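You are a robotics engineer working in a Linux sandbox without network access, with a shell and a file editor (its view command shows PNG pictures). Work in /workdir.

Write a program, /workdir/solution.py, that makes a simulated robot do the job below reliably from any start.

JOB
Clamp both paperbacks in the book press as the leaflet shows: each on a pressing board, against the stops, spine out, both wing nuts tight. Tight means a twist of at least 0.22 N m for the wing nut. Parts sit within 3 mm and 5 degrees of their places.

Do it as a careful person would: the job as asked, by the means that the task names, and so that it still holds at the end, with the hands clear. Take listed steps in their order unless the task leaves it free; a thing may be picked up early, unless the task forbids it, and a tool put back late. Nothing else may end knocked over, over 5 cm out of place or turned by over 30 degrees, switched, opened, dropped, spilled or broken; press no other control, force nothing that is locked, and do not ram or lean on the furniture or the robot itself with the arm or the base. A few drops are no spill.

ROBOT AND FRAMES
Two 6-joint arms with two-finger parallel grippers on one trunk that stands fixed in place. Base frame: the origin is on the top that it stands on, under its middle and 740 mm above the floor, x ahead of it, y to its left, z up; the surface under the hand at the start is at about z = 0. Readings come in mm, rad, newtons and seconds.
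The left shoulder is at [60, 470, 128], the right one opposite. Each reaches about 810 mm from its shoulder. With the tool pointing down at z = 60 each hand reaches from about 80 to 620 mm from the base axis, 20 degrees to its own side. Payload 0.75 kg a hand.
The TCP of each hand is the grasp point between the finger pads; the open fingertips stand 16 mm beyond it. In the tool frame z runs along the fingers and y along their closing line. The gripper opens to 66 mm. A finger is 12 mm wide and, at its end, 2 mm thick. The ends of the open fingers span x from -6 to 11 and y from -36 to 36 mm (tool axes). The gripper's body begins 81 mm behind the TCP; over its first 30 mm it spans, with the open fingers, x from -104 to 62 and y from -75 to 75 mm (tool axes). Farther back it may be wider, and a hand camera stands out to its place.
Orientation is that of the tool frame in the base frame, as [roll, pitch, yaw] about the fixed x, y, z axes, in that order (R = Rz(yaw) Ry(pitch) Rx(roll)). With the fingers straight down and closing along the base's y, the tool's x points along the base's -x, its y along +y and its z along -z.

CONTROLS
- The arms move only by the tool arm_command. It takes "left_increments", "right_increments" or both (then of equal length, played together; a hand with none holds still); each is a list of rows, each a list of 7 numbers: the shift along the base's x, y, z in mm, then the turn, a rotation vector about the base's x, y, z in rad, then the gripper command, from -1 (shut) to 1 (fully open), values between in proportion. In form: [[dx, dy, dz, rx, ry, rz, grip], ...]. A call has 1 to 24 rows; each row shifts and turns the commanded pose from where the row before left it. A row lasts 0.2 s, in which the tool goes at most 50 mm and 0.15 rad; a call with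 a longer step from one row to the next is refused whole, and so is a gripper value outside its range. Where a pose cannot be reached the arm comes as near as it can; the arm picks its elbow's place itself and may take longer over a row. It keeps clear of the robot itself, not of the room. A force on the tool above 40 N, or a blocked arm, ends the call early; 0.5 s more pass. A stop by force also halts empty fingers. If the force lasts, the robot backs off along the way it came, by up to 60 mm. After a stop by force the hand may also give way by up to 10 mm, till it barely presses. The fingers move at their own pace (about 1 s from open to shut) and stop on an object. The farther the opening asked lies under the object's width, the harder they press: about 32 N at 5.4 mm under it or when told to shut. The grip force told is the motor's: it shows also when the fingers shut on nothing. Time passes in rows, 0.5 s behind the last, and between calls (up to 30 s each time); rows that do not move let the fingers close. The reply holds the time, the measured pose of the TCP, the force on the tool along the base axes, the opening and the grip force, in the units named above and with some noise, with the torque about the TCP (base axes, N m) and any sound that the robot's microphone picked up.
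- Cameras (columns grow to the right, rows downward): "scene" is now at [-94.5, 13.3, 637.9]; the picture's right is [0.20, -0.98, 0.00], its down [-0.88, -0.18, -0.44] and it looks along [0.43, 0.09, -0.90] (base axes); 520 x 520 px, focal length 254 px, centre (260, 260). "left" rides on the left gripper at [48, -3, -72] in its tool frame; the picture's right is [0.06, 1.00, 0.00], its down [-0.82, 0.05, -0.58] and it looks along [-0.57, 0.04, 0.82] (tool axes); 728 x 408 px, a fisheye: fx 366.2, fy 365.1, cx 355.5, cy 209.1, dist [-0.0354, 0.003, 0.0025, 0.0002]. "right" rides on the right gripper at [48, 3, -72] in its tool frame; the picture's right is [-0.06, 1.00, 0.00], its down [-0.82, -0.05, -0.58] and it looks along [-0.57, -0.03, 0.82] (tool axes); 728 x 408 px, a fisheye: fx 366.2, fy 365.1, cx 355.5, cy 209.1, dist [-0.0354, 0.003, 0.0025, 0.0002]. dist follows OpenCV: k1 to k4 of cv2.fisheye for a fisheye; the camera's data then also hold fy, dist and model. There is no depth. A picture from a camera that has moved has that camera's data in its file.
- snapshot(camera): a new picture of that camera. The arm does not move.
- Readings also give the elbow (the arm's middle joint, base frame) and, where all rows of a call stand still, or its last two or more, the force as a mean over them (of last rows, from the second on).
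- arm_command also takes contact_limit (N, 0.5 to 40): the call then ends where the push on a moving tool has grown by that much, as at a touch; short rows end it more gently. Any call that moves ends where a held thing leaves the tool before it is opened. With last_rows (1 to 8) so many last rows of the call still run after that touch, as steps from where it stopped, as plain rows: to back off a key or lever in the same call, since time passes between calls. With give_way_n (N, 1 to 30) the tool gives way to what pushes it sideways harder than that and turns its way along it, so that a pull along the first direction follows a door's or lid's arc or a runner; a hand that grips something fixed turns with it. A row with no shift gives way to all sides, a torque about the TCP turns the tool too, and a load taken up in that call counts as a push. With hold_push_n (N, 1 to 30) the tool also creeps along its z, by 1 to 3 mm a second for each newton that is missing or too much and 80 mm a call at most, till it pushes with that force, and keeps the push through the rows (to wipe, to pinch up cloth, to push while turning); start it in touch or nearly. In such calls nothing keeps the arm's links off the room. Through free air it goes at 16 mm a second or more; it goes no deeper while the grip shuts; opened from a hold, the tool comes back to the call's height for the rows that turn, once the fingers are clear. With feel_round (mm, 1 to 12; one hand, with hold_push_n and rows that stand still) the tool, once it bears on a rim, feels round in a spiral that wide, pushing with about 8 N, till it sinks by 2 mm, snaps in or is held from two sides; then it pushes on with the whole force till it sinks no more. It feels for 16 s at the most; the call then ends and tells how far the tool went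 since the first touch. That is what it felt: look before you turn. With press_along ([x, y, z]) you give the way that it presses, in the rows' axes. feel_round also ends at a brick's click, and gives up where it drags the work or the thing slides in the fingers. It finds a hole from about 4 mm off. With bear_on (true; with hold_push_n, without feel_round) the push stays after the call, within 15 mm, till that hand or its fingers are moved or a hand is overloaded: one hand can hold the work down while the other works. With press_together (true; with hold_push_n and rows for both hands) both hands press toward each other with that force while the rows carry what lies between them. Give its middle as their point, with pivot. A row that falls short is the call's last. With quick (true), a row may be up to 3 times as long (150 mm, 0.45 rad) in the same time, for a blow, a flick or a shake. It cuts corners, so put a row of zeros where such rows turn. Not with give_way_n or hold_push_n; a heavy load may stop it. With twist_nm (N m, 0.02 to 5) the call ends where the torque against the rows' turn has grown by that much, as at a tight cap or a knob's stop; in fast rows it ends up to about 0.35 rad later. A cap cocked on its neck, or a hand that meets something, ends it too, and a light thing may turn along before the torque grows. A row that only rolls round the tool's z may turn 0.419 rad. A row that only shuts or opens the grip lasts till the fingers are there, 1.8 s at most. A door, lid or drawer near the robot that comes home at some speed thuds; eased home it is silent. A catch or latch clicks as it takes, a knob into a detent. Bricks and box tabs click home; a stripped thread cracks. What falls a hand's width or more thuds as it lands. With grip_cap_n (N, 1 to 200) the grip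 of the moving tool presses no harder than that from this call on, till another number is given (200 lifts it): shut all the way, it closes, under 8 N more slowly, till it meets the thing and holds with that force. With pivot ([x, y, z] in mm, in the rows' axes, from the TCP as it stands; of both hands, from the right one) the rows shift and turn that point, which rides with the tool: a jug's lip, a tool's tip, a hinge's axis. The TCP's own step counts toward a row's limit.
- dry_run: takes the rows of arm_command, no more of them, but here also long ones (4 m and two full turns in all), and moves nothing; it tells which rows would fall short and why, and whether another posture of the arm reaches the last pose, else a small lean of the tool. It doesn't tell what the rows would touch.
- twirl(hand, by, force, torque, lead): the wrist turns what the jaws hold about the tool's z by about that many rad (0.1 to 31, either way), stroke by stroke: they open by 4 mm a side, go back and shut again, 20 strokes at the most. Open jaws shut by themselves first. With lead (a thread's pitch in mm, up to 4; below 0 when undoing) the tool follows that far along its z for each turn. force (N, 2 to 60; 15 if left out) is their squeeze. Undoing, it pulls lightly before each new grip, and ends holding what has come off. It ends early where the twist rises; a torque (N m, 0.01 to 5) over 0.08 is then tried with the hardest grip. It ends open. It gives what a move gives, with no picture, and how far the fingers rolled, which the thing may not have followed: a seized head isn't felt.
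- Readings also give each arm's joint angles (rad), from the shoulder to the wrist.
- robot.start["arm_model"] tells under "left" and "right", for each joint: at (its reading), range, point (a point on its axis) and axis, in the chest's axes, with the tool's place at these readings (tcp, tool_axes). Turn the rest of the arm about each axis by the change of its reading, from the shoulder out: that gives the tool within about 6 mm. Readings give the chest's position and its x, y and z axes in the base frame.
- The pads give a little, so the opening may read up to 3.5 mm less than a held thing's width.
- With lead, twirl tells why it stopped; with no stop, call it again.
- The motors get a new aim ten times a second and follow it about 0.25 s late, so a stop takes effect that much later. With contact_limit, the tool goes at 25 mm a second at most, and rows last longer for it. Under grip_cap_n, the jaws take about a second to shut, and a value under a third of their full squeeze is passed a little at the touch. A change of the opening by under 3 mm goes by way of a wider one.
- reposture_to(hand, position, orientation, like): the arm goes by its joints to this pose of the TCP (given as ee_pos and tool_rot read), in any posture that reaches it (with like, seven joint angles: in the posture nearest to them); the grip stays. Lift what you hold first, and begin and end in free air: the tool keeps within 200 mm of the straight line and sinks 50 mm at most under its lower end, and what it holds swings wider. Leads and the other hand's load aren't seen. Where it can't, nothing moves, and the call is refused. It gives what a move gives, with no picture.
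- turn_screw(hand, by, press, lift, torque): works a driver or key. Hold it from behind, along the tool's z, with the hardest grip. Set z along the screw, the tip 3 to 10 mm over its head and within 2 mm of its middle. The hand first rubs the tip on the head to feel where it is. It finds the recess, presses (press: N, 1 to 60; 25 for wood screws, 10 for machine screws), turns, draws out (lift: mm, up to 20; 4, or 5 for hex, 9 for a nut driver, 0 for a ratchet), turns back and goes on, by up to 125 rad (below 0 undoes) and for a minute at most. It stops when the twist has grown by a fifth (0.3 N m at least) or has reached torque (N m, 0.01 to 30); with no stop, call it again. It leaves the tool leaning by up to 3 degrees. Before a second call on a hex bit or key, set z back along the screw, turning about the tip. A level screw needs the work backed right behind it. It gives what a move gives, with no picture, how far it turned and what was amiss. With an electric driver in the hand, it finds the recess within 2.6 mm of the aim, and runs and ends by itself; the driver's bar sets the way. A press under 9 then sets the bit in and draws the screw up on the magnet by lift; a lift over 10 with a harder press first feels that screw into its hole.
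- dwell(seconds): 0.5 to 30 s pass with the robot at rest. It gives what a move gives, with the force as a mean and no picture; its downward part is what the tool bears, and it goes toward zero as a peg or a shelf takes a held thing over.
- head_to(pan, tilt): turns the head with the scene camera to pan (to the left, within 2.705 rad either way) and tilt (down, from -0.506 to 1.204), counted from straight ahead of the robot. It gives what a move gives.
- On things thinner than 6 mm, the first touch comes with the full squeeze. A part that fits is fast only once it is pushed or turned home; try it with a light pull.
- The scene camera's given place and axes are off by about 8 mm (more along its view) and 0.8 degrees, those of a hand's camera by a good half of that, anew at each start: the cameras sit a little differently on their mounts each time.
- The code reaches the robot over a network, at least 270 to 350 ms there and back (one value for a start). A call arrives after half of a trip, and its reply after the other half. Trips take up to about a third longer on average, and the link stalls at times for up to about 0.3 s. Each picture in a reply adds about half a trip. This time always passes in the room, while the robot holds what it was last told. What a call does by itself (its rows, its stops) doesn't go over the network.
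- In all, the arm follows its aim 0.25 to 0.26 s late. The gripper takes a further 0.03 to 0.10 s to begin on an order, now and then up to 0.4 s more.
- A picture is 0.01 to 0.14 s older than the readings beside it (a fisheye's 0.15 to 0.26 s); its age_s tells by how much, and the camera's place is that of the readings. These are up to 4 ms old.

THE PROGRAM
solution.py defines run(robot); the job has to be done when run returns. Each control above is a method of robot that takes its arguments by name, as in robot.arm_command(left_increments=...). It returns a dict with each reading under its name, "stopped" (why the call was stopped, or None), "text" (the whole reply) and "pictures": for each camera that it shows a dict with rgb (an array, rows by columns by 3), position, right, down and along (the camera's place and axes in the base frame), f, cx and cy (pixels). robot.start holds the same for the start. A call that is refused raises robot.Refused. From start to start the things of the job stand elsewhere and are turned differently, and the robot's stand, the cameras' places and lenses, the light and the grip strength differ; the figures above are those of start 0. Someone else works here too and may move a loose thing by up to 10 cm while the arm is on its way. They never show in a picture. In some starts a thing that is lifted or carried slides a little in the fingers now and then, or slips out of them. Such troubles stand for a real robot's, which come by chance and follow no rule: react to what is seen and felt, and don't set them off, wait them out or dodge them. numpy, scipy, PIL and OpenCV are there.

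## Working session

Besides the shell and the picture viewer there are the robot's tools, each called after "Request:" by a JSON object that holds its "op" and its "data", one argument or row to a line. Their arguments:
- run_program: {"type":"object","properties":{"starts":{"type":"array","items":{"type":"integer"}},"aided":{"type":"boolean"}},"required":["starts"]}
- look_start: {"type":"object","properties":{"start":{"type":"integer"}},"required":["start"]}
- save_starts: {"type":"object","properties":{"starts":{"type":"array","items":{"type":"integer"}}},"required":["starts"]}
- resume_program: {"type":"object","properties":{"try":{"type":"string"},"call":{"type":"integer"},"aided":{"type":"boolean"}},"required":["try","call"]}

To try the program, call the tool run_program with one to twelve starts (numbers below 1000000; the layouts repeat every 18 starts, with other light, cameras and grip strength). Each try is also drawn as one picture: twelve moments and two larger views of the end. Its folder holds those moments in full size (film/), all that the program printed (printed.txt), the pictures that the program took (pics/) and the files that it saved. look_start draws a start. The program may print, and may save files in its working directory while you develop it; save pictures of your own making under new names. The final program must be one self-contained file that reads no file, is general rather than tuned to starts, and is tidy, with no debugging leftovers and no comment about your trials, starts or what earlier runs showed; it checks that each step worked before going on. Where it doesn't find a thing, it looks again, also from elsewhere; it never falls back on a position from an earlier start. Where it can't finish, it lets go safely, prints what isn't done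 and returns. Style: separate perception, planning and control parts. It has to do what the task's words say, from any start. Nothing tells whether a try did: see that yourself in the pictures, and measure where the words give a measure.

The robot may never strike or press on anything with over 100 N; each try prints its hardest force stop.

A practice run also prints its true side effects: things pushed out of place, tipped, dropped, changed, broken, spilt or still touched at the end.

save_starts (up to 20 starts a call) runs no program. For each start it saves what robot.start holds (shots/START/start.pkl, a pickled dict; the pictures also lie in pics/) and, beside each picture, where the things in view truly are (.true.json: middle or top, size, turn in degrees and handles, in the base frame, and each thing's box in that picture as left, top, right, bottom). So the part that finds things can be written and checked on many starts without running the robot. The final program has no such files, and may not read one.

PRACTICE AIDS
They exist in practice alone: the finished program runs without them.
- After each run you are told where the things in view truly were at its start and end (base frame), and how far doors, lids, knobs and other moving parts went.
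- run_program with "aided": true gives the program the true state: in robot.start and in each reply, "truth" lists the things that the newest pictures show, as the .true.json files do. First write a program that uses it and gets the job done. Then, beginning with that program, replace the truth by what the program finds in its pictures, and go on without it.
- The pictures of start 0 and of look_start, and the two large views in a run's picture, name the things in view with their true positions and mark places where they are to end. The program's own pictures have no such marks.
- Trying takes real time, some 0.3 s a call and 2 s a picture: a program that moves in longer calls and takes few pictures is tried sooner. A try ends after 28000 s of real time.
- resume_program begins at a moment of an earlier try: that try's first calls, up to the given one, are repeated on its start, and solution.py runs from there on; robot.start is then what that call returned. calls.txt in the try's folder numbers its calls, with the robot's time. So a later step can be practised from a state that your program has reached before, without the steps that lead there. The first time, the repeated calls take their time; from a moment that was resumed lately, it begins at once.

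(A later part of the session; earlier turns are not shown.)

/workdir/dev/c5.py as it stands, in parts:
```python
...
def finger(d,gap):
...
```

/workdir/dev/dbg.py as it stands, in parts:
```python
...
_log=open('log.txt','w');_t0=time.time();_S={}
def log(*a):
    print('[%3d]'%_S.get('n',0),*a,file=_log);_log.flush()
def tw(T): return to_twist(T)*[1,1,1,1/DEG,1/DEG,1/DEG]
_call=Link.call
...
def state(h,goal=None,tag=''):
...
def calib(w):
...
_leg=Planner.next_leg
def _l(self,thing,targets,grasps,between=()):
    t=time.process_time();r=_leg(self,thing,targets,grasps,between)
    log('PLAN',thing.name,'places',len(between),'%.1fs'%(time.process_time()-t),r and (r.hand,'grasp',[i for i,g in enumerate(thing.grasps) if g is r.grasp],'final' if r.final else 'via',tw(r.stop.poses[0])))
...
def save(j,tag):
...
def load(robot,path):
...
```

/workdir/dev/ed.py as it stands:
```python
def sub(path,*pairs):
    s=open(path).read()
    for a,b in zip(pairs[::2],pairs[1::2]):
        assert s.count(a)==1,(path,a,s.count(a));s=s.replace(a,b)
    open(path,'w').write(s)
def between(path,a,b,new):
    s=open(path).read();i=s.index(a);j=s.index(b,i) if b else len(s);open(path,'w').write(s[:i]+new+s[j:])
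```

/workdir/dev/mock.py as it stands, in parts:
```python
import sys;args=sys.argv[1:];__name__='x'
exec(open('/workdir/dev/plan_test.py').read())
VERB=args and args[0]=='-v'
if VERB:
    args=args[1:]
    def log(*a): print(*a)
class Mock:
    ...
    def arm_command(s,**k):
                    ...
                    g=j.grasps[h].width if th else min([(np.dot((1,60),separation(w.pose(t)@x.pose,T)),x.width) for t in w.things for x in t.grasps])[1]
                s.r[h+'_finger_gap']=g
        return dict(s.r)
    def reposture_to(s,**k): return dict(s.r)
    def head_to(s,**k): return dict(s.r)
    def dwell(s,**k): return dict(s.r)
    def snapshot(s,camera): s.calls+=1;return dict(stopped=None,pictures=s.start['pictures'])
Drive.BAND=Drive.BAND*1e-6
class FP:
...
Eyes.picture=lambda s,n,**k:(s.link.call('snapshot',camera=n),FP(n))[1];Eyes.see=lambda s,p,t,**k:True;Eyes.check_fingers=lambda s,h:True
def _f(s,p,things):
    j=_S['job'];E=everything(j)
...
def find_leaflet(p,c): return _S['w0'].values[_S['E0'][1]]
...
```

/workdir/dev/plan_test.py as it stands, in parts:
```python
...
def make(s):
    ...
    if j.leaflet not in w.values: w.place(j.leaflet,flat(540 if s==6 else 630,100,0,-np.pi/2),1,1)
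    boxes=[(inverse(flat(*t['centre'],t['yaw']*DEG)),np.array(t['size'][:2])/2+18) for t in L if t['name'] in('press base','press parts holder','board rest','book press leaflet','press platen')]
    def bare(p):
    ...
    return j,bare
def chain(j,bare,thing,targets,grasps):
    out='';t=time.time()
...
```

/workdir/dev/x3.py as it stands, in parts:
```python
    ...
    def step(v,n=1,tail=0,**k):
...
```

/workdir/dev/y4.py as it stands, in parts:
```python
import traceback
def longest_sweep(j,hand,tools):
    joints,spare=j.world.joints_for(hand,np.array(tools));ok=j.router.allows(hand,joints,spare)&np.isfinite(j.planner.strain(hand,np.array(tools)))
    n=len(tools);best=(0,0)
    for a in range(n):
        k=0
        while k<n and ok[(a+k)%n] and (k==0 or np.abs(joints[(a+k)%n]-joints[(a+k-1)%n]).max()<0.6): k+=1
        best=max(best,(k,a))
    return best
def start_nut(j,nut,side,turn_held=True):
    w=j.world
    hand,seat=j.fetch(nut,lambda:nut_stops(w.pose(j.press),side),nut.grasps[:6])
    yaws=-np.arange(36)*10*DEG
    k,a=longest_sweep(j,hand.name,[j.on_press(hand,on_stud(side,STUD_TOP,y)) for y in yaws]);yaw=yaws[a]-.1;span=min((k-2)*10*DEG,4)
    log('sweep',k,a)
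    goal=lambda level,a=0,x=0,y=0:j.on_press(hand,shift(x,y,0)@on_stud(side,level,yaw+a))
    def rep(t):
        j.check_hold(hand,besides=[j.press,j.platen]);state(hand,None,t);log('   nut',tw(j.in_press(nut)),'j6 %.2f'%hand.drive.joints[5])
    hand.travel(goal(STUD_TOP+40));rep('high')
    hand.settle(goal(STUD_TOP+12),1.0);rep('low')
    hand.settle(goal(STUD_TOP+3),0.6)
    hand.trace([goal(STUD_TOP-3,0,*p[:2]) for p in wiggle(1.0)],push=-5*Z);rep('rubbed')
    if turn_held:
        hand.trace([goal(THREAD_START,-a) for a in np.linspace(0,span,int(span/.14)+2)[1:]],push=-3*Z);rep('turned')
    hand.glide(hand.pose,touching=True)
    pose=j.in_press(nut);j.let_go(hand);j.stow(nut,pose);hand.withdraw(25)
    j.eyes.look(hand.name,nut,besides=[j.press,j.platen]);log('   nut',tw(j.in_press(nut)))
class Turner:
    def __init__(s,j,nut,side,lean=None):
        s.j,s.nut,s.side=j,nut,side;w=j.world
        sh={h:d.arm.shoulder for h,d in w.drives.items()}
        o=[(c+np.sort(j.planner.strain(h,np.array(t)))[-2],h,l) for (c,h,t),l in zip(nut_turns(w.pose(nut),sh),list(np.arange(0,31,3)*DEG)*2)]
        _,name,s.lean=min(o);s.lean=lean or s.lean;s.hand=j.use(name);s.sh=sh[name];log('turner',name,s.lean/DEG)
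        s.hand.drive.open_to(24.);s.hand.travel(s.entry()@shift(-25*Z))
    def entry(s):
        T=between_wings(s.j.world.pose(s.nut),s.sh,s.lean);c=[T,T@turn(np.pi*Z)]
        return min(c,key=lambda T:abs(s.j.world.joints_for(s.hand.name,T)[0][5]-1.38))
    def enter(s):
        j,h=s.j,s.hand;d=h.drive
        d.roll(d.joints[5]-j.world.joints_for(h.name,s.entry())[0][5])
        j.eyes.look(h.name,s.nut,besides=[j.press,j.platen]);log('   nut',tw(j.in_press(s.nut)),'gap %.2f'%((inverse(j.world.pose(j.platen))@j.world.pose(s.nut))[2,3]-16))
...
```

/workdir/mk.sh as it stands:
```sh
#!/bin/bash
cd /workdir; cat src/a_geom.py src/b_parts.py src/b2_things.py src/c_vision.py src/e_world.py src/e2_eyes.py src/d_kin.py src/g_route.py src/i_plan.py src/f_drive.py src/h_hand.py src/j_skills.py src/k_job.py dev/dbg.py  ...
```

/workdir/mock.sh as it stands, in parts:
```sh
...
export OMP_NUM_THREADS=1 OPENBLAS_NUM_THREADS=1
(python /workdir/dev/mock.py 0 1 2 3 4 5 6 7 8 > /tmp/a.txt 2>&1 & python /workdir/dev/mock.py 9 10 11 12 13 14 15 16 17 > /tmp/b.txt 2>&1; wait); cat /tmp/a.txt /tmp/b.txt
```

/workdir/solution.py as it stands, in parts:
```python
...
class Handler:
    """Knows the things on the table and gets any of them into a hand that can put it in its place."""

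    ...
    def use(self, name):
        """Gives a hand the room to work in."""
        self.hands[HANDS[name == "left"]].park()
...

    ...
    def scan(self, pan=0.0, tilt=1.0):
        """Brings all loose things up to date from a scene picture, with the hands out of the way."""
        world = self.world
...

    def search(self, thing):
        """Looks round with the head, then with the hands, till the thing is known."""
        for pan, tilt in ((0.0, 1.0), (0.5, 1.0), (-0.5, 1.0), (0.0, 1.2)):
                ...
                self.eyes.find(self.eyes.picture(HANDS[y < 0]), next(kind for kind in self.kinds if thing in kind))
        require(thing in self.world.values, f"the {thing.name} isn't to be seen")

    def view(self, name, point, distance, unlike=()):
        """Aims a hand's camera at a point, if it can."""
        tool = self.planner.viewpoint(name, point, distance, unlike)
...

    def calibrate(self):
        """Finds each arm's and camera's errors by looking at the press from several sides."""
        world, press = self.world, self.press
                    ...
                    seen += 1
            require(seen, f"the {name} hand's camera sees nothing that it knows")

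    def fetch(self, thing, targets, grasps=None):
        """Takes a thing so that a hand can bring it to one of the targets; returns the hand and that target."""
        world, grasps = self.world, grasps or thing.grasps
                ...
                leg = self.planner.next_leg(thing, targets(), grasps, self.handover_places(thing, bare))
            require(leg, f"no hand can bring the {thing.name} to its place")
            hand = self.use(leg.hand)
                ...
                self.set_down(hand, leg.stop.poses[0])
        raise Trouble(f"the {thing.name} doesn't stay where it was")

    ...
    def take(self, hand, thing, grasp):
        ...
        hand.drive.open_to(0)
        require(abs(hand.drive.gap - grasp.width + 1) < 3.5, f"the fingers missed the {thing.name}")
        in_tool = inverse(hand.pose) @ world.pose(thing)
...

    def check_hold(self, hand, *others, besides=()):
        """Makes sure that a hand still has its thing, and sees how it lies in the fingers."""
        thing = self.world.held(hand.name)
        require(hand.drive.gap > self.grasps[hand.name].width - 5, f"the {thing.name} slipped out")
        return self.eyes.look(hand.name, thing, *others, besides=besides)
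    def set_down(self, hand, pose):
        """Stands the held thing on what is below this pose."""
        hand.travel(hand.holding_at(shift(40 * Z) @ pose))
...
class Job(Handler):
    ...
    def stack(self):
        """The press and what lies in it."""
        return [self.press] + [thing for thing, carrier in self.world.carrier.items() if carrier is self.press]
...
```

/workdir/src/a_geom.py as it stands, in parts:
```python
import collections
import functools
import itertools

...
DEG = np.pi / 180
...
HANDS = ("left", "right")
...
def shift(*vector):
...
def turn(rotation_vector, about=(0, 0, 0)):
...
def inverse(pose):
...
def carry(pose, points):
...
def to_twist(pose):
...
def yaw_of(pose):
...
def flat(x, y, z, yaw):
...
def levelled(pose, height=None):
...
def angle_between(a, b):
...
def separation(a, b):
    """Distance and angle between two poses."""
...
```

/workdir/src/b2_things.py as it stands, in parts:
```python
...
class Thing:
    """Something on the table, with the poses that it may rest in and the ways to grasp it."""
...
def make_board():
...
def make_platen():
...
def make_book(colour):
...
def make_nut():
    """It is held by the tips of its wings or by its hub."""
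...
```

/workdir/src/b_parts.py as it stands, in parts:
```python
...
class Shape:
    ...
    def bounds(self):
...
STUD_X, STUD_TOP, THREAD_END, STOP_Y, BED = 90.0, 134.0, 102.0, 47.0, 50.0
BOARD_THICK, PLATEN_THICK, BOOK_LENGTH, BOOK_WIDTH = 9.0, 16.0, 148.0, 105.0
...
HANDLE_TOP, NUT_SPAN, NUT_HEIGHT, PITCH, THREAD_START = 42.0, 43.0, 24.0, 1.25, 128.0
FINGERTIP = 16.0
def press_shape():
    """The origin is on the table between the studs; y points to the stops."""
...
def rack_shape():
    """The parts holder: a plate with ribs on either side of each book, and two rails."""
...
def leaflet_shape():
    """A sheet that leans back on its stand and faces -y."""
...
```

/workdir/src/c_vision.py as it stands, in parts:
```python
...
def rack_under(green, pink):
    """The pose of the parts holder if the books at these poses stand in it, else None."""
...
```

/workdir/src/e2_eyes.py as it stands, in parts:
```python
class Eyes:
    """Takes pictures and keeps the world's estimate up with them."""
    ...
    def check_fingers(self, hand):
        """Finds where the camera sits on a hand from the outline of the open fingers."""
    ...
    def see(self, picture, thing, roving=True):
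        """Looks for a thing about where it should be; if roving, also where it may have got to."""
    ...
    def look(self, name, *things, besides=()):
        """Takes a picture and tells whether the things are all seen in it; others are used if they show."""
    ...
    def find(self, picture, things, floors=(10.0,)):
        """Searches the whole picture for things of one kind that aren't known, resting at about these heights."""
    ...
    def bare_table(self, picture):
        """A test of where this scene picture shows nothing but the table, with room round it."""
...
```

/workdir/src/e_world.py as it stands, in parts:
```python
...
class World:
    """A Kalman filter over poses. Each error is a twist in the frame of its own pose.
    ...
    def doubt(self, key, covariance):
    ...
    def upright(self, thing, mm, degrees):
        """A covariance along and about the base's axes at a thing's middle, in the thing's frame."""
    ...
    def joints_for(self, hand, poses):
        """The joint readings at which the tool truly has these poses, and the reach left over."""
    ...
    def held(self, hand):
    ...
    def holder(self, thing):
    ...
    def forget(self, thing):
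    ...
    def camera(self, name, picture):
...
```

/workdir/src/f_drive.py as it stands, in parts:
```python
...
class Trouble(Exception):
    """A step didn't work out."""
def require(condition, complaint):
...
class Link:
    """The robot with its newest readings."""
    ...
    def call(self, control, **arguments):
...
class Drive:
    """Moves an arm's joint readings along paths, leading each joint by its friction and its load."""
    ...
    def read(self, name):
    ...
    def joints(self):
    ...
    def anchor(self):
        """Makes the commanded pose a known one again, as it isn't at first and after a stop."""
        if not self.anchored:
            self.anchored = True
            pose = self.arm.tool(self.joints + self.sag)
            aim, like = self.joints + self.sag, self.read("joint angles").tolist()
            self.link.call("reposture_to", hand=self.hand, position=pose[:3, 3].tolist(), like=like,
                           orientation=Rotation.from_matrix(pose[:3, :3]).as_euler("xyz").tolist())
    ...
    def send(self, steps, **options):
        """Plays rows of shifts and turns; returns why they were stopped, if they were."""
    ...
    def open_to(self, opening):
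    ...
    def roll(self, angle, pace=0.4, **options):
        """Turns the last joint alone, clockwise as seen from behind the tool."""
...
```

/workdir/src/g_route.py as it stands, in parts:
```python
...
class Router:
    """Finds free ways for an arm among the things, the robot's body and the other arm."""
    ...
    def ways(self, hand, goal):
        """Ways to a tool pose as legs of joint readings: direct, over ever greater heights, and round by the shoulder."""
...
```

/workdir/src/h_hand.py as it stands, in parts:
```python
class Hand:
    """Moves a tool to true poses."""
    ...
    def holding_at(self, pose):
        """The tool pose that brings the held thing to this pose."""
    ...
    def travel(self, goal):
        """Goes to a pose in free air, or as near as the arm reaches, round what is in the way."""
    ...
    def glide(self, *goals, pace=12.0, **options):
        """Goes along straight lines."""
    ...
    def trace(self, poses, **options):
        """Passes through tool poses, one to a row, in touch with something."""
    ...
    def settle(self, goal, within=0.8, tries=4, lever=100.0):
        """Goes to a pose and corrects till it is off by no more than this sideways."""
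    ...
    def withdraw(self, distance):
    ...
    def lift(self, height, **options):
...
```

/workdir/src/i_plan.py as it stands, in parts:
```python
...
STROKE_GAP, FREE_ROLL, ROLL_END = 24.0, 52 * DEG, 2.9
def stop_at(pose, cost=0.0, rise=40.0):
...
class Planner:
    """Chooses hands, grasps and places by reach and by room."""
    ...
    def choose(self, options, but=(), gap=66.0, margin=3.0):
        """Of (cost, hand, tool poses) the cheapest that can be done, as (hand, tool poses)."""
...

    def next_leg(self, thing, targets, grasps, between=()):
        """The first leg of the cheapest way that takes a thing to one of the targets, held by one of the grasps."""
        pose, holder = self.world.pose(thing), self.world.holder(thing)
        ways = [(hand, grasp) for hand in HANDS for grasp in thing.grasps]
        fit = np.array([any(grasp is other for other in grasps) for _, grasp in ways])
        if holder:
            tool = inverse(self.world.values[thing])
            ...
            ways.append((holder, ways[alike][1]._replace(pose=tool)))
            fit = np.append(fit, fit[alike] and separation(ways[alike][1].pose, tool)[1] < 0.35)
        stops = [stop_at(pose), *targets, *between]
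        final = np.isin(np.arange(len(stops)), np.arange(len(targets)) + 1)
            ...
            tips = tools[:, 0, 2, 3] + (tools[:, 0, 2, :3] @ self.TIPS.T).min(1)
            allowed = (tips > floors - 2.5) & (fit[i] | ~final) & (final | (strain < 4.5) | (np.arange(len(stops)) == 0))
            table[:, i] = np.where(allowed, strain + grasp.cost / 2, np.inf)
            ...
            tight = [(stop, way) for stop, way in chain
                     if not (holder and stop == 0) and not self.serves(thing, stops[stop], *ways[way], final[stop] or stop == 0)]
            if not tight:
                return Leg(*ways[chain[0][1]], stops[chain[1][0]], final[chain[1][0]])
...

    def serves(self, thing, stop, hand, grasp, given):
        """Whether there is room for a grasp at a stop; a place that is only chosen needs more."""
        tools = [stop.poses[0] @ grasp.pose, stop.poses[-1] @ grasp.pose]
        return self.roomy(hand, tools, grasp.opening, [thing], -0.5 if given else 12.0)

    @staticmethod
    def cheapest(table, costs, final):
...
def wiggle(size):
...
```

```bash
cd /workdir; cp -r src /tmp/src_before; cat > src/j_skills.py <<'E'
# ============================================================================
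# Control: finding, taking and setting down things
# ============================================================================

class Handler:
    """Knows the things on the table and gets any of them into a hand that can put it in its place."""

    def __init__(self, robot):
        self.link = Link(robot)
        self.world = World({hand: Drive(self.link, hand) for hand in HANDS})
        self.eyes, self.router = Eyes(self.link, self.world), Router(self.world)
        self.planner = Planner(self.world, self.router)
        self.hands = {hand: Hand(hand, self.world, self.router) for hand in HANDS}
        self.press, self.leaflet = Thing("press", press_shape(), [shift(0, 0, 0)]), Thing("leaflet", leaflet_shape())
        self.boards, self.nuts = [make_board(), make_board()], [make_nut(), make_nut()]
        self.books, self.platen = [make_book("green"), make_book("pink")], make_platen()
        self.kinds = [[self.press], self.boards, self.books[:1], self.books[1:], [self.platen], self.nuts]
        self.rack, self.grasps = Thing("parts holder", rack_shape()), {}

    @property
    def stack(self):
        """The press and what lies in it."""
        return [self.press] + [thing for thing, carrier in self.world.carrier.items() if carrier is self.press]

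    @property
    def stack_top(self):
        return BED + sum(PLATEN_THICK if thing is self.platen else np.ptp(thing.shape.bounds[:, 2])
                         for thing in self.stack[1:] if thing not in self.nuts)

    def kind_of(self, thing):
        return next(kind for kind in self.kinds if thing in kind)

    def middle_of(self, thing):
        return carry(self.world.pose(thing), thing.shape.bounds.mean(0))

    def use(self, name):
        """Gives a hand the room to work in."""
        self.hands[HANDS[name == "left"]].park()
        return self.hands[name]

    def park(self):
        for hand in self.hands.values():
            hand.park()

    def scan(self, pan=0.0, tilt=1.0):
        """Brings all loose things up to date from a scene picture, with the hands out of the way."""
        world = self.world
        self.park()
        self.link.call("head_to", pan=pan, tilt=tilt)
        picture = self.eyes.picture("scene")
        for kind in self.kinds:
            for thing in kind:
                loose = thing in world.values and thing not in world.carrier
                if loose and not self.eyes.see(picture, thing) and thing is not self.press:
                    world.forget(thing)
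            self.eyes.find(picture, kind)
        if self.rack not in world.values and all(book in world.values for book in self.books):
            rack = rack_under(*map(world.pose, self.books))
            if rack is not None:
                world.place(self.rack, rack, (12, 12, 0.5), (0.2, 0.2, 3))
                self.eyes.see(picture, self.rack, roving=False)
        leaflet = find_leaflet(picture, world.camera("scene", picture))
        if leaflet is not None:
            world.place(self.leaflet, leaflet, 10, 3)
        return picture

    def search(self, thing):
        """Looks round with the head, then with the hands, till the thing is known."""
        known, kind = self.world.values, self.kind_of(thing)
        for pan, tilt in ((0.0, 1.0), (0.5, 1.0), (-0.5, 1.0), (0.0, 1.2)):
            if thing not in known:
                self.eyes.find(self.scan(pan, tilt), kind, [self.stack_top])
        places = [np.array([x, y, 0]) for x, y in itertools.product((400, 200, 560), (-280, -80, 120, 340))]
        for place in [self.world.pose(self.press)[:3, 3]] * 2 * (self.press in known) + places:
            name = HANDS[int(place[1] < 0)]
            if thing not in known and self.view(name, place, 330, [self.world.tool(name)]):
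                self.eyes.find(self.eyes.picture(name), kind, [10.0, BED, self.stack_top])
        require(thing in known, f"the {thing.name} isn't to be seen")

    def view(self, name, point, distance, unlike=()):
        """Aims a hand's camera at a point, if it can."""
        tool = self.planner.viewpoint(name, point, distance, unlike)
        if tool is not None:
            hand = self.use(name)
            hand.travel(tool)
            hand.drive.open_to(Drive.OPEN)
        return tool is not None

    def inspect(self, hand, thing):
        """Makes sure of where a thing is, from elsewhere if need be; tells whether the first look did."""
        views = []
        for name in (hand.name, hand.name, *HANDS):
            if views and not self.view(name, self.middle_of(thing), 230, views):
                continue
            if self.eyes.look(name, thing, besides=[other for other in self.stack if other is not thing]):
                return not views
            views.append(self.world.tool(name))
        self.world.forget(thing)
        raise Trouble(f"the {thing.name} isn't where it was put")

    def calibrate(self):
        """Finds each arm's and camera's errors by looking at the press from several sides."""
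        world, press = self.world, self.press
        for name in HANDS:
            self.eyes.check_fingers(name)
        self.search(press)
        world.place(press, levelled(world.pose(press), 0), (30, 30, 0.4), (0.15, 0.15, 5))
        for name in HANDS:
            views, seen = [], 0
            for thing in [press, self.platen, *self.boards, press] * 2:
                while seen < 4 and thing in world.values and self.view(name, self.middle_of(thing), 290, views):
                    views.append(world.tool(name))
                    if not self.eyes.look(name, thing):
                        break
                    seen += 1
            require(seen, f"the {name} hand's camera sees nothing that it knows")

    def fetch(self, thing, targets):
        """Takes a thing so that a hand can bring it to one of the targets; returns the hand and that target."""
        for _ in range(8):
            self.search(thing)
            leg = self.planner.next_leg(thing, targets())
            if leg is None:
                places = self.free_places(thing)
                self.search(thing)
                leg = self.planner.next_leg(thing, targets(), places)
            require(leg, f"no hand can bring the {thing.name} to its place")
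            hand = self.use(leg.hand)
            if self.world.holder(thing) or self.take(hand, thing, leg.grasp):
                if leg.final:
                    return hand, leg.stop.poses[0]
                self.set_down(hand, leg.stop.poses[0])
        raise Trouble(f"the {thing.name} doesn't stay where it was")

    def free_places(self, thing):
        """Where a thing may stand for a while: on the bare table, and a nut also on the platen's handle."""
        places = self.planner.free_places(thing, self.eyes.bare_table(self.scan()))
        if thing in self.nuts and self.platen in self.stack:
            handle = self.world.pose(self.platen)
            places += [stop_at(handle @ flat(x, 0, HANDLE_TOP, yaw), 2 * Planner.REGRASP, 24)
                       for x in (-35, 0, 35) for yaw in np.arange(0, 360, 15) * DEG]
        return places

    def take(self, hand, thing, grasp):
        """Grasps a thing and lifts it, unless it is in the press; gives up if it isn't where the grasp was planned."""
        world, planned, stowed = self.world, self.world.pose(thing), thing in self.stack
        beside = [self.rack] * (thing in self.nuts and self.rack in world.values)
        for back in (110, 45, 24):
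            tool = world.pose(thing) @ grasp.pose @ shift(-back * Z)
            if back > 30:
                hand.travel(tool)
            else:
                hand.settle(tool, 2.0, 2)
            hand.drive.open_to(grasp.opening)
            picture = self.eyes.picture(hand.name)
            if not self.eyes.see(picture, thing):
                world.forget(thing)
                self.eyes.find(picture, self.kind_of(thing))
                return False
            for other in beside:
                self.eyes.see(picture, other, roving=False)
            distance, angle = separation(planned, world.pose(thing))
            if distance > 35 or angle > 0.35 or not self.planner.serves(thing, stop_at(world.pose(thing)), hand.name, grasp, -2.0):
                return False
        hand.settle(world.pose(thing) @ grasp.pose, 1.2, 3)
        hand.drive.open_to(0)
        require(abs(hand.drive.gap - grasp.width + 1) < 3.5, f"the fingers missed the {thing.name}")
        in_tool = inverse(hand.pose) @ world.pose(thing)
        in_tool = shift(-carry(in_tool, grasp.pose[:3, 3])[1] * Y) @ in_tool
        world.place(thing, in_tool, 1.5, 2.0, hand.name)
        self.grasps[hand.name] = grasp
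        if not stowed:
            hand.lift(40, pace=8.0)
        self.check_hold(hand)
        return True

    def has_hold(self, hand):
        return hand.drive.gap > self.grasps[hand.name].width - 5

    def check_hold(self, hand, besides=()):
        """Makes sure that a hand still has its thing, and sees how it lies in the fingers."""
        thing = self.world.held(hand.name)
        require(self.has_hold(hand), f"the {thing.name} slipped out")
        self.eyes.look(hand.name, thing, besides=besides)

    def set_down(self, hand, pose):
        """Stands the held thing on what is below this pose."""
        hand.travel(hand.holding_at(shift(40 * Z) @ pose))
        self.check_hold(hand)
        hand.settle(hand.holding_at(shift(8 * Z) @ pose), 1.5, 3)
        hand.glide(hand.holding_at(shift(-1.5 * Z) @ pose), pace=3.0, touching=True)
        thing = self.let_go(hand)
        self.world.place(thing, shift(*(self.world.pose(thing) - pose)[:2, 3], 0) @ pose, (2, 2, 0.7), (0.7, 0.7, 3))
        hand.withdraw(40)
        if not self.eyes.look(hand.name, thing):
            self.world.forget(thing)

    def let_go(self, hand):
        thing = self.world.held(hand.name)
        self.world.place(thing, self.world.pose(thing), 3, 3)
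        hand.drive.open_to(self.grasps[hand.name].opening)
        return thing


E
cat > src/k_job.py <<'E'
# ============================================================================
# The job
# ============================================================================

class Job(Handler):
    """The leaflet's steps. Each can be taken up again from wherever it broke off."""

    SNUG, TIGHT = 0.24, 0.48

    def in_press(self, thing):
        return inverse(self.world.pose(self.press)) @ self.world.pose(thing)

    def on_press(self, hand, pose):
        """The tool pose that brings the held thing to a pose in the press's frame."""
        return hand.holding_at(self.world.pose(self.press) @ pose)

    def stow(self, thing, pose=None):
        """Takes a thing to lie in the press from now on."""
        self.world.place(thing, self.in_press(thing) if pose is None else pose, (1.5, 1.5, 1), 1, self.press)

    # ---- Boards and platen

    def holes(self, plate):
        return carry(self.in_press(plate), [-STUD_X * X, STUD_X * X])

    def plate_level(self, plate):
        return self.holes(plate)[:, 2].max()

    def on_studs(self, thing):
        if thing not in (*self.boards, self.platen) or thing not in self.world.values:
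            return False
        astray = np.abs(np.abs(self.holes(thing)[:, :2]) - (STUD_X, 0)).max()
        return astray < 7 and BED - 6 < self.plate_level(thing) < STUD_TOP - 5

    def plate_goal(self, hand, level, x=0.0, y=0.0, twist=0.0):
        """The tool pose that has the held plate square to the press, the nearer way round."""
        yaw = np.pi * round(yaw_of(self.in_press(self.world.held(hand.name))) / np.pi)
        return self.on_press(hand, flat(x, y, level, yaw + twist))

    def rub(self, hand, level, centre, size, force):
        """Rubs the held plate round while it presses down."""
        hand.trace([self.plate_goal(hand, level, *point) for point in centre + wiggle(size)], push=-force * Z)
        self.check_hold(hand, self.stack)

    def thread_plate(self, hand, plate, seat):
        """Brings the held plate over the studs and gets their tips into its holes."""
        self.eyes.look("scene", self.press)
        yaw = np.pi * round(yaw_of(inverse(self.world.pose(self.press)) @ seat) / np.pi)
        for aside in (-75, 75):
            tool = self.on_press(hand, flat(0, aside, STUD_TOP + 25, yaw))
            if self.planner.choose([(0, hand.name, [tool])], [plate], margin=10.0)[0]:
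                hand.travel(tool)
                self.check_hold(hand, self.stack)
        hand.travel(self.on_press(hand, flat(0, 0, STUD_TOP + 14, yaw)))
        self.check_hold(hand, self.stack)
        for guess in guesses():
            hand.settle(self.plate_goal(hand, STUD_TOP + 2.5, *guess), 0.6)
            self.rub(hand, STUD_TOP - 1, guess, 1.4, 7.0)
            if STUD_TOP - 5 < self.plate_level(plate) < STUD_TOP - 1:
                self.rub(hand, STUD_TOP - 5, guess, 1.4, 7.0)
            if self.plate_level(plate) < STUD_TOP - 5:
                return
        raise Trouble(f"the {plate.name} doesn't go on the studs")

    def lower_plate(self, hand, plate, height):
        """Takes the held plate down the studs, rubbing it free where it sticks."""
        stuck, reached = 0, self.plate_level(plate)
        while reached > height + 2 + min(stuck, 3) and hand.pose[2, 3] - FINGERTIP > BED + 1:
            require(stuck < 8, f"the {plate.name} sticks on the studs")
            level = max(reached - 30, THREAD_END if reached > THREAD_END - 2 else 0, height)
            if not stuck and reached > level + 3.5:
                hand.glide(self.plate_goal(hand, level), pace=4.0, touching=True, push=-2 * Z)
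                self.check_hold(hand, self.stack)
            else:
                self.rub(hand, max(reached - 2, height), np.zeros(3), min(1.4 + 0.4 * stuck, 2.8), 7.0 + stuck)
            before, reached = reached, self.plate_level(plate)
            stuck = stuck + 1 if reached > before - 2.5 else 0
        hand.glide(self.plate_goal(hand, reached), touching=True)

    def fit_plate(self, plate, height):
        """Threads a board or the platen on both studs and lays it at this height."""
        hand, seat = self.fetch(plate, lambda: plate_stops(self.world.pose(self.press), height))
        if not self.on_studs(plate):
            self.thread_plate(hand, plate, seat)
        self.lower_plate(hand, plate, height)
        self.let_go(hand)
        self.stow(plate, flat(0, 0, height, np.pi * round(yaw_of(self.in_press(plate)) / np.pi)))
        hand.lift(STUD_TOP + 35 - hand.pose[2, 3] + FINGERTIP)
        self.inspect(hand, plate)
        require(np.abs(self.holes(plate)[:, 2] - height).max() < 3, f"the {plate.name} doesn't lie flat")

    # ---- Books

    def misfit(self, book, height):
        """A book's offsets from its seat along and across the press, and its turn."""
        return to_twist(inverse(book_seat(book, height)) @ self.in_press(book))[[0, 1, 5]]

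    def lay_book(self, book, height):
        """Stands a book on its fore edge on the board and lets the spine down on the lower finger."""
        hand, pose = self.fetch(book, lambda: book_stops(self.world.pose(self.press), book, height))
        tilt = angle_between(pose[:3, 2], Z)
        tilted = book_tilted(book, height, tilt)
        hand.travel(self.on_press(hand, shift(35 * Z) @ tilted @ shift(-70 * Y)))
        self.eyes.look("scene", self.press, besides=[book])
        self.check_hold(hand, self.stack)
        hand.settle(self.on_press(hand, shift(18 * Z) @ tilted @ shift(-25 * Y)), 2.0, 2)
        self.check_hold(hand, self.stack)
        hand.settle(self.on_press(hand, shift(6 * Z) @ tilted), 0.8)
        self.check_hold(hand, self.stack)
        hand.settle(self.on_press(hand, shift(4 * Z) @ tilted), 0.6)
        hand.glide(self.on_press(hand, tilted), pace=1.5, touching=True, push=-3 * Z)
        start, spread_by, press = hand.pose, (Drive.OPEN - hand.drive.gap) / 2, self.world.pose(self.press)
        self.stow(book, book_tilted(book, height, 0))
        self.world.doubt(book, self.world.upright(book, (3, 4, 0), (0, 0, 3)))
        hand.drive.open_to(Drive.OPEN)
        edge = np.array([0, -BOOK_WIDTH / 2, book.shape.bounds[0, 2]])
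        support = carry(press @ tilted, edge - spread_by * Z)
        arc = np.linspace(tilt - np.arctan2(spread_by, BOOK_WIDTH), -3 / BOOK_WIDTH, 6)
        poses = [shift(carry(press @ book_tilted(book, height, angle), edge) - support) @ start for angle in arc]
        hand.glide(*poses, pace=4.0)
        hand.settle(poses[-1], 1.5, 2)
        hand.glide(shift(-30 * press[:3, 1]) @ poses[-1], pace=6.0)
        hand.withdraw(50)
        self.inspect(hand, book)

    def push_book(self, book, height, side):
        """Pushes a book's spine till the fore edge is stopped, or an end till it lies in the middle."""
        world, seat = self.world, book_seat(book, height)
        x, y, yaw = self.misfit(book, height)
        ended = seat @ (shift(0, y, 0) if side else shift(x, 0, 0))
        short = (side * x if side else -y) + 33 * abs(yaw) + 7
        name, tools = self.planner.choose(pushes(world.pose(self.press) @ ended @ book_face(side), short), [book])
        if not name:
            return False
        hand, tool = self.use(name), inverse(world.pose(self.press) @ ended @ book_face(side)) @ tools[1]

        def goal(ahead, up=0.0):
            return world.pose(self.press) @ ended @ book_face(side) @ shift(0, ahead, up) @ tool

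        hand.travel(goal(-short - 15, 55))
        hand.drive.open_to(Drive.OPEN)
        require(self.eyes.look(name, self.press, besides=self.stack[1:]), "the press is out of sight")
        hand.settle(goal(-short), 1.2, 3)
        if side:
            hand.glide(goal(-1.9), pace=1.5)
            hand.glide(goal(-0.4), pace=1.0)
        else:
            hand.glide(goal(2.5), pace=2.5, touching=True)
        hand.glide(goal(-12), goal(-25, 55))
        self.stow(book, ended)
        world.doubt(book, world.upright(book, (2, 2, 0), (0, 0, 2)))
        self.inspect(hand, book)
        return True

    def seat_book(self, book, height):
        """Lays a book on its board and brings it against the stops and to the middle."""
        if book not in self.stack:
            self.lay_book(book, height)
        for _ in range(4):
            require(self.push_book(book, height, 0), f"no hand reaches the spine of the {book.name}")
            x, y, yaw = self.misfit(book, height)
            if abs(x) > 1.6 and self.push_book(book, height, np.sign(x)):
                continue
            if abs(x) < 3 and y > -4.0 and abs(yaw) < 2 * DEG:
                return
        raise Trouble(f"the {book.name} doesn't come to its place")

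    # ---- Wing nuts

    def nut_level(self, nut):
        return self.in_press(nut)[2, 3]

    def start_nut(self, nut):
        """Sets a nut on the tip of a free stud."""
        taken = [np.sign(self.in_press(other)[0, 3]) for other in self.nuts if other in self.stack]
        sides = [side for side in (-1, 1) if side not in taken]
        hand, seat = self.fetch(nut, lambda: nut_stops(self.world.pose(self.press), sides))
        seat, around = levelled(inverse(self.world.pose(self.press)) @ seat, 0), [self.press, self.platen]
        side = np.sign(seat[0, 3])

        def goal(level, x=0.0, y=0.0):
            return self.on_press(hand, shift(x, y, 0) @ on_stud(side, level, yaw_of(seat)))

        hand.travel(goal(STUD_TOP + 40))
        self.check_hold(hand, around)
        hand.settle(goal(STUD_TOP + 12), 1.0)
        self.check_hold(hand, around)
        for guess in guesses()[:, :2]:
            hand.settle(goal(STUD_TOP + 3, *guess), 0.6)
            hand.trace([goal(STUD_TOP - 3, *guess + point[:2]) for point in wiggle(1.0)], push=-5 * Z)
            self.check_hold(hand, around)
            if self.nut_level(nut) < STUD_TOP - 2.5:
                break
        require(self.nut_level(nut) < STUD_TOP - 2.5, "the wing nut doesn't go on the stud")
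        hand.glide(hand.pose, touching=True)
        self.let_go(hand)
        self.stow(nut, on_stud(side, THREAD_START, yaw_of(self.in_press(nut))))
        self.world.doubt(nut, self.world.upright(nut, (0, 0, 1.5), (2, 2, 4)))
        hand.withdraw(25)
        self.inspect(hand, nut)

    def reach_nut(self, nut):
        """Sets the fingertips between the wings of a nut on its stud; returns the hand."""
        name, lean = self.planner.turner(nut)
        require(name, "no hand can turn the wing nut")
        hand = self.use(name)

        def entry():
            tools = between_wings(self.world.pose(nut), lean) @ np.array([turn(0 * Z), turn(np.pi * Z)])
            return tools[np.abs(self.world.joints_for(name, tools)[0][:, 5] - ROLL_END + np.pi / 2).argmin()]

        def wind_up():
            hand.drive.anchor()
            hand.drive.roll(hand.drive.joints[5] - self.world.joints_for(name, entry())[0][5])

        for _ in range(3):
            above = entry() @ shift(-25 * Z)
            if separation(hand.pose, above)[0] < 10 and angle_between(hand.pose[:3, 2], above[:3, 2]) < 0.1:
                wind_up()
            else:
                hand.travel(above)
            hand.drive.open_to(STROKE_GAP)
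            if self.inspect(hand, nut):
                if separation(hand.pose, entry())[1] > 0.3:
                    wind_up()
                hand.settle(entry(), 1.5, 3)
                return hand
        raise Trouble("the wing nut is out of sight")

    def turn_nut(self, nut, limit=None):
        """Gives a nut up to half a turn; with a limit by steps, and tells whether its twist reached that."""
        hand = self.reach_nut(nut)
        drive, start = hand.drive, hand.drive.joints[5]
        end = max(start - FREE_ROLL - np.pi, -ROLL_END)
        if limit is None:
            reached = bool(drive.roll(start - end, 0.25, twist_nm=self.SNUG))
        else:
            stopped = drive.roll(FREE_ROLL - 10 * DEG)
            while not stopped and drive.twist < limit and drive.aim[5] > end + 0.1:
                stopped = drive.roll((12 if drive.twist < 0.17 else 3) * DEG)
            astray = np.hypot(*(inverse(self.world.pose(nut)) @ hand.pose @ shift(FINGERTIP * Z))[:2, 3])
            reached = drive.twist >= limit and astray < 7
        turned = max(start - drive.joints[5] - FREE_ROLL, 0)
        self.world.values[nut] = self.world.values[nut] @ flat(0, 0, -PITCH * turned / (2 * np.pi), -turned)
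        self.world.doubt(nut, self.world.upright(nut, (0.1, 0.1, 0.2), (0.5, 0.5, 10)))
        if drive.roll(-0.4):
            drive.roll(-0.2)
        hand.glide(hand.pose @ shift(-24 * Z))
        return reached

    def screw_on(self, nut, height):
        """Starts a nut and runs it down to just over the platen at this height."""
        if nut not in self.stack:
            self.start_nut(nut)
        for _ in range(24):
            level, astray = self.nut_level(nut), np.hypot(*np.abs(self.in_press(nut)[:2, 3]) - (STUD_X, 0))
            if astray > 6 or level > STUD_TOP:
                self.world.place(nut, self.world.pose(nut), 3, 3)
                raise Trouble("the wing nut isn't on its stud")
            if level < height + 2.2 or (self.turn_nut(nut) and level < height + 3.5):
                return
        raise Trouble("the wing nut doesn't run down")

    def tighten(self, height):
        """Keeps the platen level by always turning the higher nut, and raises the twist by turns."""
        for limit in (self.SNUG, self.TIGHT, 0.9 * self.TIGHT):
            loose = list(self.nuts)
            for _ in range(14):
                if loose:
                    nut = max(loose, key=self.nut_level)
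                    if self.turn_nut(nut, limit):
                        loose.remove(nut)
            require(not loose, "a wing nut doesn't get tight")
        require(all(self.nut_level(nut) < height + 2.5 for nut in self.nuts), "a wing nut is stuck above the platen")

    # ---- The whole

    def steps(self):
        """What is to be done, in words and as calls."""
        steps, height = [("find the press", self.calibrate)], BED
        for which, board, book in zip(("first", "second"), self.boards, self.books):
            steps.append((f"put in the {which} board", functools.partial(self.fit_plate, board, height)))
            steps.append((f"put in the {book.name}", functools.partial(self.seat_book, book, height + BOARD_THICK)))
            height += BOARD_THICK + np.ptp(book.shape.bounds[:, 2])
        steps.append(("put on the platen", functools.partial(self.fit_plate, self.platen, height)))
        for which, nut in zip(("first", "second"), self.nuts):
            steps.append((f"screw on the {which} wing nut", functools.partial(self.screw_on, nut, height + PLATEN_THICK)))
        return steps + [("tighten the wing nuts", functools.partial(self.tighten, height + PLATEN_THICK))]

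    def attempt(self, step):
        """Does a step, getting clear and beginning again after trouble; tells whether it was done."""
        for _ in range(4):
            try:
                step()
                return True
            except Trouble as trouble:
                print(f"Trouble: {trouble}.")
                for hand in self.hands.values():
                    with contextlib.suppress(Trouble):
                        self.get_clear(hand)
        return False

    def get_clear(self, hand):
        """Backs a hand out of whatever it is at; it keeps what it has a hold of."""
        thing = self.world.held(hand.name)
        hand.drive.send(np.zeros((4, 6)))
        if thing and self.has_hold(hand):
            if not self.on_studs(thing):
                hand.lift(25)
            self.check_hold(hand, self.stack)
        elif separation(hand.pose, hand.home)[0] > 40:
            if thing:
                self.world.forget(thing)
            if not hand.drive.opening:
                hand.drive.open_to(min(hand.drive.gap + 14, Drive.OPEN))
            hand.withdraw(35)
            hand.lift(40)

    def leave(self):
        """Sets down what the hands still hold and takes them out of the way."""
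        for hand in self.hands.values():
            thing = self.world.held(hand.name)
            if thing and not self.on_studs(thing):
                with contextlib.suppress(Trouble):
                    leg = self.planner.next_leg(thing, self.free_places(thing))
                    require(leg, f"there is no place for the {thing.name}")
                    self.set_down(hand, leg.stop.poses[0])
            if self.world.held(hand.name):
                self.let_go(hand)
                with contextlib.suppress(Trouble):
                    self.get_clear(hand)
        self.attempt(self.park)


def run(robot):
    job = Job(robot)
    steps = job.steps()
    while steps and job.attempt(steps[0][1]):
        steps.pop(0)
    job.leave()
    print("Not done: " + ", ".join(words for words, _ in steps) + "." if steps else "Both paperbacks are clamped.")
E
python - <<'E'
import sys;sys.path.insert(0,'dev')
from ed import *
sub('src/a_geom.py','import collections\n','import collections\nimport contextlib\n')
sub('src/i_plan.py','''    def next_leg(self, thing, targets, grasps, between=()):
        """The first leg of the cheapest way that takes a thing to one of the targets, held by one of the grasps."""''','''    def next_leg(self, thing, targets, between=()):
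        """The first leg of the cheapest way that takes a thing to one of the targets, by way of other places if need be."""''',
'''        fit = np.array([any(grasp is other for other in grasps) for _, grasp in ways])
''','','''            fit = np.append(fit, fit[alike] and separation(ways[alike][1].pose, tool)[1] < 0.35)
''','','(tips > floors - 2.5) & (fit[i] | ~final) & (final','(tips > floors - 2.5) & (final',
'''                     if not (holder and stop == 0) and not self.serves(thing, stops[stop], *ways[way], final[stop] or stop == 0)]''','''                     if not (holder and stop == 0)
                     and not self.serves(thing, stops[stop], *ways[way], -0.5 if final[stop] or stop == 0 else 12.0)]''',
'''    def serves(self, thing, stop, hand, grasp, given):
        """Whether there is room for a grasp at a stop; a place that is only chosen needs more."""''','''    def serves(self, thing, stop, hand, grasp, margin):
        """Whether there is room for a grasp at a stop."""''','-0.5 if given else 12.0)\n\n','margin)\n\n')
sub('src/f_drive.py','''            self.anchored = True
            pose = self.arm.tool(self.joints + self.sag)
            aim, like = self.joints + self.sag, self.read("joint angles").tolist()
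''','''            self.anchored, aim = True, self.joints + self.sag
            pose, like = self.arm.tool(aim), self.read("joint angles").tolist()
''')
sub('dev/dbg.py','''def _l(self,thing,targets,grasps,between=()):
    t=time.process_time();r=_leg(self,thing,targets,grasps,between)''','''def _l(self,thing,targets,between=()):
    t=time.process_time();r=_leg(self,thing,targets,between)''')
open('dev/dbg.py','a').write('''
import traceback
_print=print
def print(*a,**k):
    _print(*a,**k)
    if 'file' not in k: log('PRINT',*a)
def _wrap(cls,name,before=None,after=None):
    f=getattr(cls,name)
    @functools.wraps(f)
    def g(self,*a,**k):
        if before: before(self,*a,**k)
        r=f(self,*a,**k)
        if after: after(self,r,*a,**k)
        return r
    setattr(cls,name,g)
def _ch(j,r,hand,*a,**k):
    t=j.world.held(hand.name);state(hand,None,'hold')
    if np.hypot(*j.in_press(t)[:2,3])<160: log('   in press',t.name,tw(j.in_press(t)),'holes %s'%j.holes(t)[:,2] if t in j.boards+[j.platen] else '')
_wrap(Job,'check_hold',after=_ch)
_wrap(Job,'inspect',after=lambda j,r,h,t:log('INSPECT',t.name,r,tw(j.in_press(t))))
_wrap(Job,'push_book',before=lambda j,b,h,s:log('PUSH',s,j.misfit(b,h)/(1,1,DEG)))
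_wrap(Job,'seat_book',after=lambda j,r,b,h:log('SEATED',j.misfit(b,h)/(1,1,DEG)))
_wrap(Job,'get_clear',before=lambda j,h:state(h,None,'CLEAR'))
_wrap(Job,'calibrate',after=lambda j,r:calib(j.world))
_wrap(Job,'scan',after=lambda j,r,*a:log('SCAN',[(t.name[:5],list(map(round,j.middle_of(t))),round(yaw_of(j.world.pose(t))/DEG)) for t in j.world.things if t not in j.world.carrier]))
_wrap(Planner,'turner',after=lambda p,r,n:_S.__setitem__('turner',r))
def _rn(j,h,n):
    _S['rolls']=[];_S['j6']=h.drive.joints[5];_S['off']=(inverse(j.world.pose(n))@h.pose@shift(16*Z))[:3,3]
_wrap(Job,'reach_nut',after=_rn)
_wrap(Drive,'roll',after=lambda d,r,a,*x,**k:_S.setdefault('rolls',[]).append('%.0f:%.2f'%((_S.get('j6',0)-d.joints[5])/DEG,d.twist)))
_wrap(Job,'turn_nut',after=lambda j,r,n,limit=None:log('TURN',j.nuts.index(n),_S['turner'][0],'lean %.0f'%(np.linalg.norm(_S['turner'][1])/DEG),'limit',limit,r,'level %.1f'%j.nut_level(n),'off',_S['off'],' '.join(_S['rolls'])))
def _at(j,step):
    _S['job']=j;_S['step']=_S.get('step',-1)+1;log('STEP',_S['step'],getattr(step,'func',step).__name__,'t',j.link.readings['time_s'],'cpu %.0f'%time.process_time())
    if _S['step']: save(j,'step%d'%_S['step'])
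_wrap(Job,'attempt',before=_at)
_run=run
def run(robot):
    _S['step']=-1;_S['n']=0;_S['record']=type(robot).__name__!='Mock'
    try: _run(robot)
    except Exception: print(traceback.format_exc()[-700:])
def resume(robot,path,step):
    j=load(robot,path);steps=j.steps()[step:];_S['step']=step-1
    try:
        while steps and j.attempt(steps[0][1]): steps.pop(0)
        j.leave();print('left',len(steps))
    except Exception: print(traceback.format_exc()[-700:])
''')
sub('dev/plan_test.py','''    boxes=[''','''    h=by('press parts holder')[0];w.place(j.rack,flat(*h['centre'][:2],0,h['yaw']*DEG),1,1)
    boxes=[''')
between('dev/plan_test.py','def chain(',None,'')
sub('dev/mock.py','def _f(s,p,things):','def _f(s,p,things,floors=None):','''                s.r[h+'_finger_gap']=g
''','''                s.r[h+'_finger_gap']=g
            if rows:
                j=_S['job'];tz=0;T=s.T[h]
                for n in j.nuts:
                    if n in j.stack and separation(j.world.pose(n),T)[0]<38 and j.nut_level(n)<121.9 and rows[0][3:6]@T[:3,2]>0: tz=.5
                s.r[h+'_torque']=list(-tz*T[:3,2])
''','''if VERB:
    args=args[1:]
    def log(*a): print(*a)''','''def log(*a):
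    if VERB or a[0] in('PLAN',): _print(*a)
if VERB: args=args[1:]''')
E
./mk.sh; timeout 500 python dev/mock.py -v 7 2>&1 | grep -v 'hold\|in press' | cut -c1-200 | tail -70
```

```text
STEP 5 fit_plate t 0.0 cpu 17
PLAN platen places 0 0.0s None
SCAN [('press', [238, 77, 66], -21), ('plate', [267, -170, 43], -90), ('wing ', [373, -268, 19], 86), ('wing ', [418, -261, 19], -51), ('parts', [355, -170, 15], -90), ('leafl', [598, 180, 134], -89)]
PLAN platen places 426 0.1s ('right', 'grasp', [3], 'via', array([100., -90.,   0.,   0.,   0.,  60.]))
PLAN platen places 0 0.0s ('left', 'grasp', [4], 'final', array([238.,  77., 105.,   0.,   0., -21.]))
INSPECT platen True [  0.   0. 105.   0.   0.   0.]
STEP 6 screw_on t 0.0 cpu 22
PLAN wing nut places 0 0.3s ('right', 'grasp', [2], 'final', array([ 322. ,   44.7,  128. ,   -0. ,   -0. , -171. ]))
INSPECT wing nut True [  90.    0.  128.   -0.   -0. -150.]
INSPECT wing nut True [  90.    0.  128.   -0.   -0. -150.]
TURN 0 left lean 0 limit None False level 127.4 off [ 0. -0. 11.] 232:0.00 209:0.00
INSPECT wing nut True [ 90.    0.  127.4   0.    0.   30. ]
TURN 0 left lean 0 limit None False level 126.8 off [-0.  0. 11.] 232:0.00 209:0.00
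INSPECT wing nut True [  90.     0.   126.8   -0.    -0.  -150. ]
TURN 0 left lean 0 limit None False level 126.1 off [ 0. -0. 11.] 232:0.00 209:0.00
INSPECT wing nut True [ 90.    0.  126.1   0.    0.   30. ]
TURN 0 left lean 0 limit None False level 125.5 off [-0.  0. 11.] 232:0.00 209:0.00
INSPECT wing nut True [  90.     0.   125.5   -0.    -0.  -150. ]
TURN 0 left lean 0 limit None False level 124.9 off [ 0. -0. 11.] 232:0.00 209:0.00
INSPECT wing nut True [ 90.    0.  124.9   0.    0.   30. ]
TURN 0 left lean 0 limit None False level 124.2 off [-0.  0. 11.] 232:0.00 209:0.00
INSPECT wing nut True [  90.     0.   124.2   -0.    -0.  -150. ]
TURN 0 left lean 0 limit None False level 123.6 off [ 0. -0. 11.] 232:0.00 209:0.00
INSPECT wing nut True [ 90.    0.  123.6   0.    0.   30. ]
TURN 0 left lean 0 limit None False level 123.0 off [-0.  0. 11.] 232:0.00 209:0.00
STEP 7 screw_on t 0.0 cpu 30
PLAN wing nut places 0 0.1s ('right', 'grasp', [6], 'final', array([154. , 109.3, 128. ,   0. ,   0. ,  24. ]))
INSPECT wing nut True [-90.  -0. 128.   0.   0.  45.]
INSPECT wing nut True [-90.  -0. 128.   0.   0.  45.]
TURN 1 left lean 0 limit None False level 127.4 off [-0.  0. 11.] 232:0.00 209:0.00
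INSPECT wing nut True [ -90.    -0.   127.4   -0.    -0.  -135. ]
TURN 1 left lean 0 limit None False level 126.8 off [ 0. -0. 11.] 232:0.00 209:0.00
INSPECT wing nut True [-90.   -0.  126.8   0.    0.   45. ]
TURN 1 left lean 0 limit None False level 126.1 off [-0.  0. 11.] 232:0.00 209:0.00
INSPECT wing nut True [ -90.    -0.   126.1   -0.    -0.  -135. ]
TURN 1 left lean 0 limit None False level 125.5 off [ 0. -0. 11.] 232:0.00 209:0.00
INSPECT wing nut True [-90.   -0.  125.5   0.    0.   45. ]
TURN 1 left lean 0 limit None False level 124.9 off [-0.  0. 11.] 232:0.00 209:0.00
INSPECT wing nut True [ -90.    -0.   124.9   -0.    -0.  -135. ]
TURN 1 left lean 0 limit None False level 124.2 off [ 0. -0. 11.] 232:0.00 209:0.00
INSPECT wing nut True [-90.   -0.  124.2   0.    0.   45. ]
TURN 1 left lean 0 limit None False level 123.6 off [-0.  0. 11.] 232:0.00 209:0.00
INSPECT wing nut True [ -90.    -0.   123.6   -0.    -0.  -135. ]
TURN 1 left lean 0 limit None False level 123.0 off [ 0. -0. 11.] 232:0.00 209:0.00
STEP 8 tighten t 0.0 cpu 38
INSPECT wing nut True [  90.    0.  123.   -0.   -0. -150.]
TURN 0 left lean 0 limit 0.24 False level 122.4 off [-0. -0. 11.] 42:0.00 54:0.00 66:0.00 78:0.00 90:0.00 102:0.00 114:0.00 126:0.00 138:0.00 150:0.00 162:0.00 174:0.00 186:0.00 198:0.00 210:0.00 222:
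INSPECT wing nut True [-90.  -0. 123.   0.   0.  45.]
TURN 1 left lean 0 limit 0.24 False level 122.4 off [-0.  0. 11.] 42:0.00 54:0.00 66:0.00 78:0.00 90:0.00 102:0.00 114:0.00 126:0.00 138:0.00 150:0.00 162:0.00 174:0.00 186:0.00 198:0.00 210:0.00 222:
INSPECT wing nut True [ 90.    0.  122.4   0.    0.   28. ]
TURN 0 left lean 0 limit 0.24 False level 121.7 off [ 0.  0. 11.] 42:0.00 54:0.00 66:0.00 78:0.00 90:0.00 102:0.00 114:0.00 126:0.00 138:0.00 150:0.00 162:0.00 174:0.00 186:0.00 198:0.00 210:0.00 222:
INSPECT wing nut True [ -90.    -0.   122.4   -0.    -0.  -137. ]
TURN 1 left lean 0 limit 0.24 False level 121.7 off [ 0. -0. 11.] 42:0.00 54:0.00 66:0.00 78:0.00 90:0.00 102:0.00 114:0.00 126:0.00 138:0.00 150:0.00 162:0.00 174:0.00 186:0.00 198:0.00 210:0.00 222:
INSPECT wing nut True [  90.     0.   121.7   -0.    -0.  -154. ]
TURN 0 left lean 0 limit 0.24 True level 121.7 off [-0. -0. 11.] 42:0.50 19:0.00
INSPECT wing nut True [-90.   -0.  121.7   0.    0.   41. ]
TURN 1 left lean 0 limit 0.24 True level 121.7 off [-0.  0. 11.] 42:0.50 19:0.00
INSPECT wing nut True [  90.     0.   121.7   -0.    -0.  -154. ]
TURN 0 left lean 0 limit 0.48 True level 121.7 off [-0. -0. 11.] 42:0.50 19:0.00
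INSPECT wing nut True [-90.   -0.  121.7   0.    0.   41. ]
TURN 1 left lean 0 limit 0.48 True level 121.7 off [-0.  0. 11.] 42:0.50 19:0.00
INSPECT wing nut True [  90.     0.   121.7   -0.    -0.  -154. ]
TURN 0 left lean 0 limit 0.432 True level 121.7 off [-0. -0. 11.] 42:0.50 19:0.00
INSPECT wing nut True [-90.   -0.  121.7   0.    0.   41. ]
TURN 1 left lean 0 limit 0.432 True level 121.7 off [-0.  0. 11.] 42:0.50 19:0.00
STEP 9 park t 0.0 cpu 50
Both paperbacks are clamped.
PRINT Both paperbacks are clamped.
start 7 calls 493 rows 3363 49s
PRINT start 7 calls 493 rows 3363 49s
```

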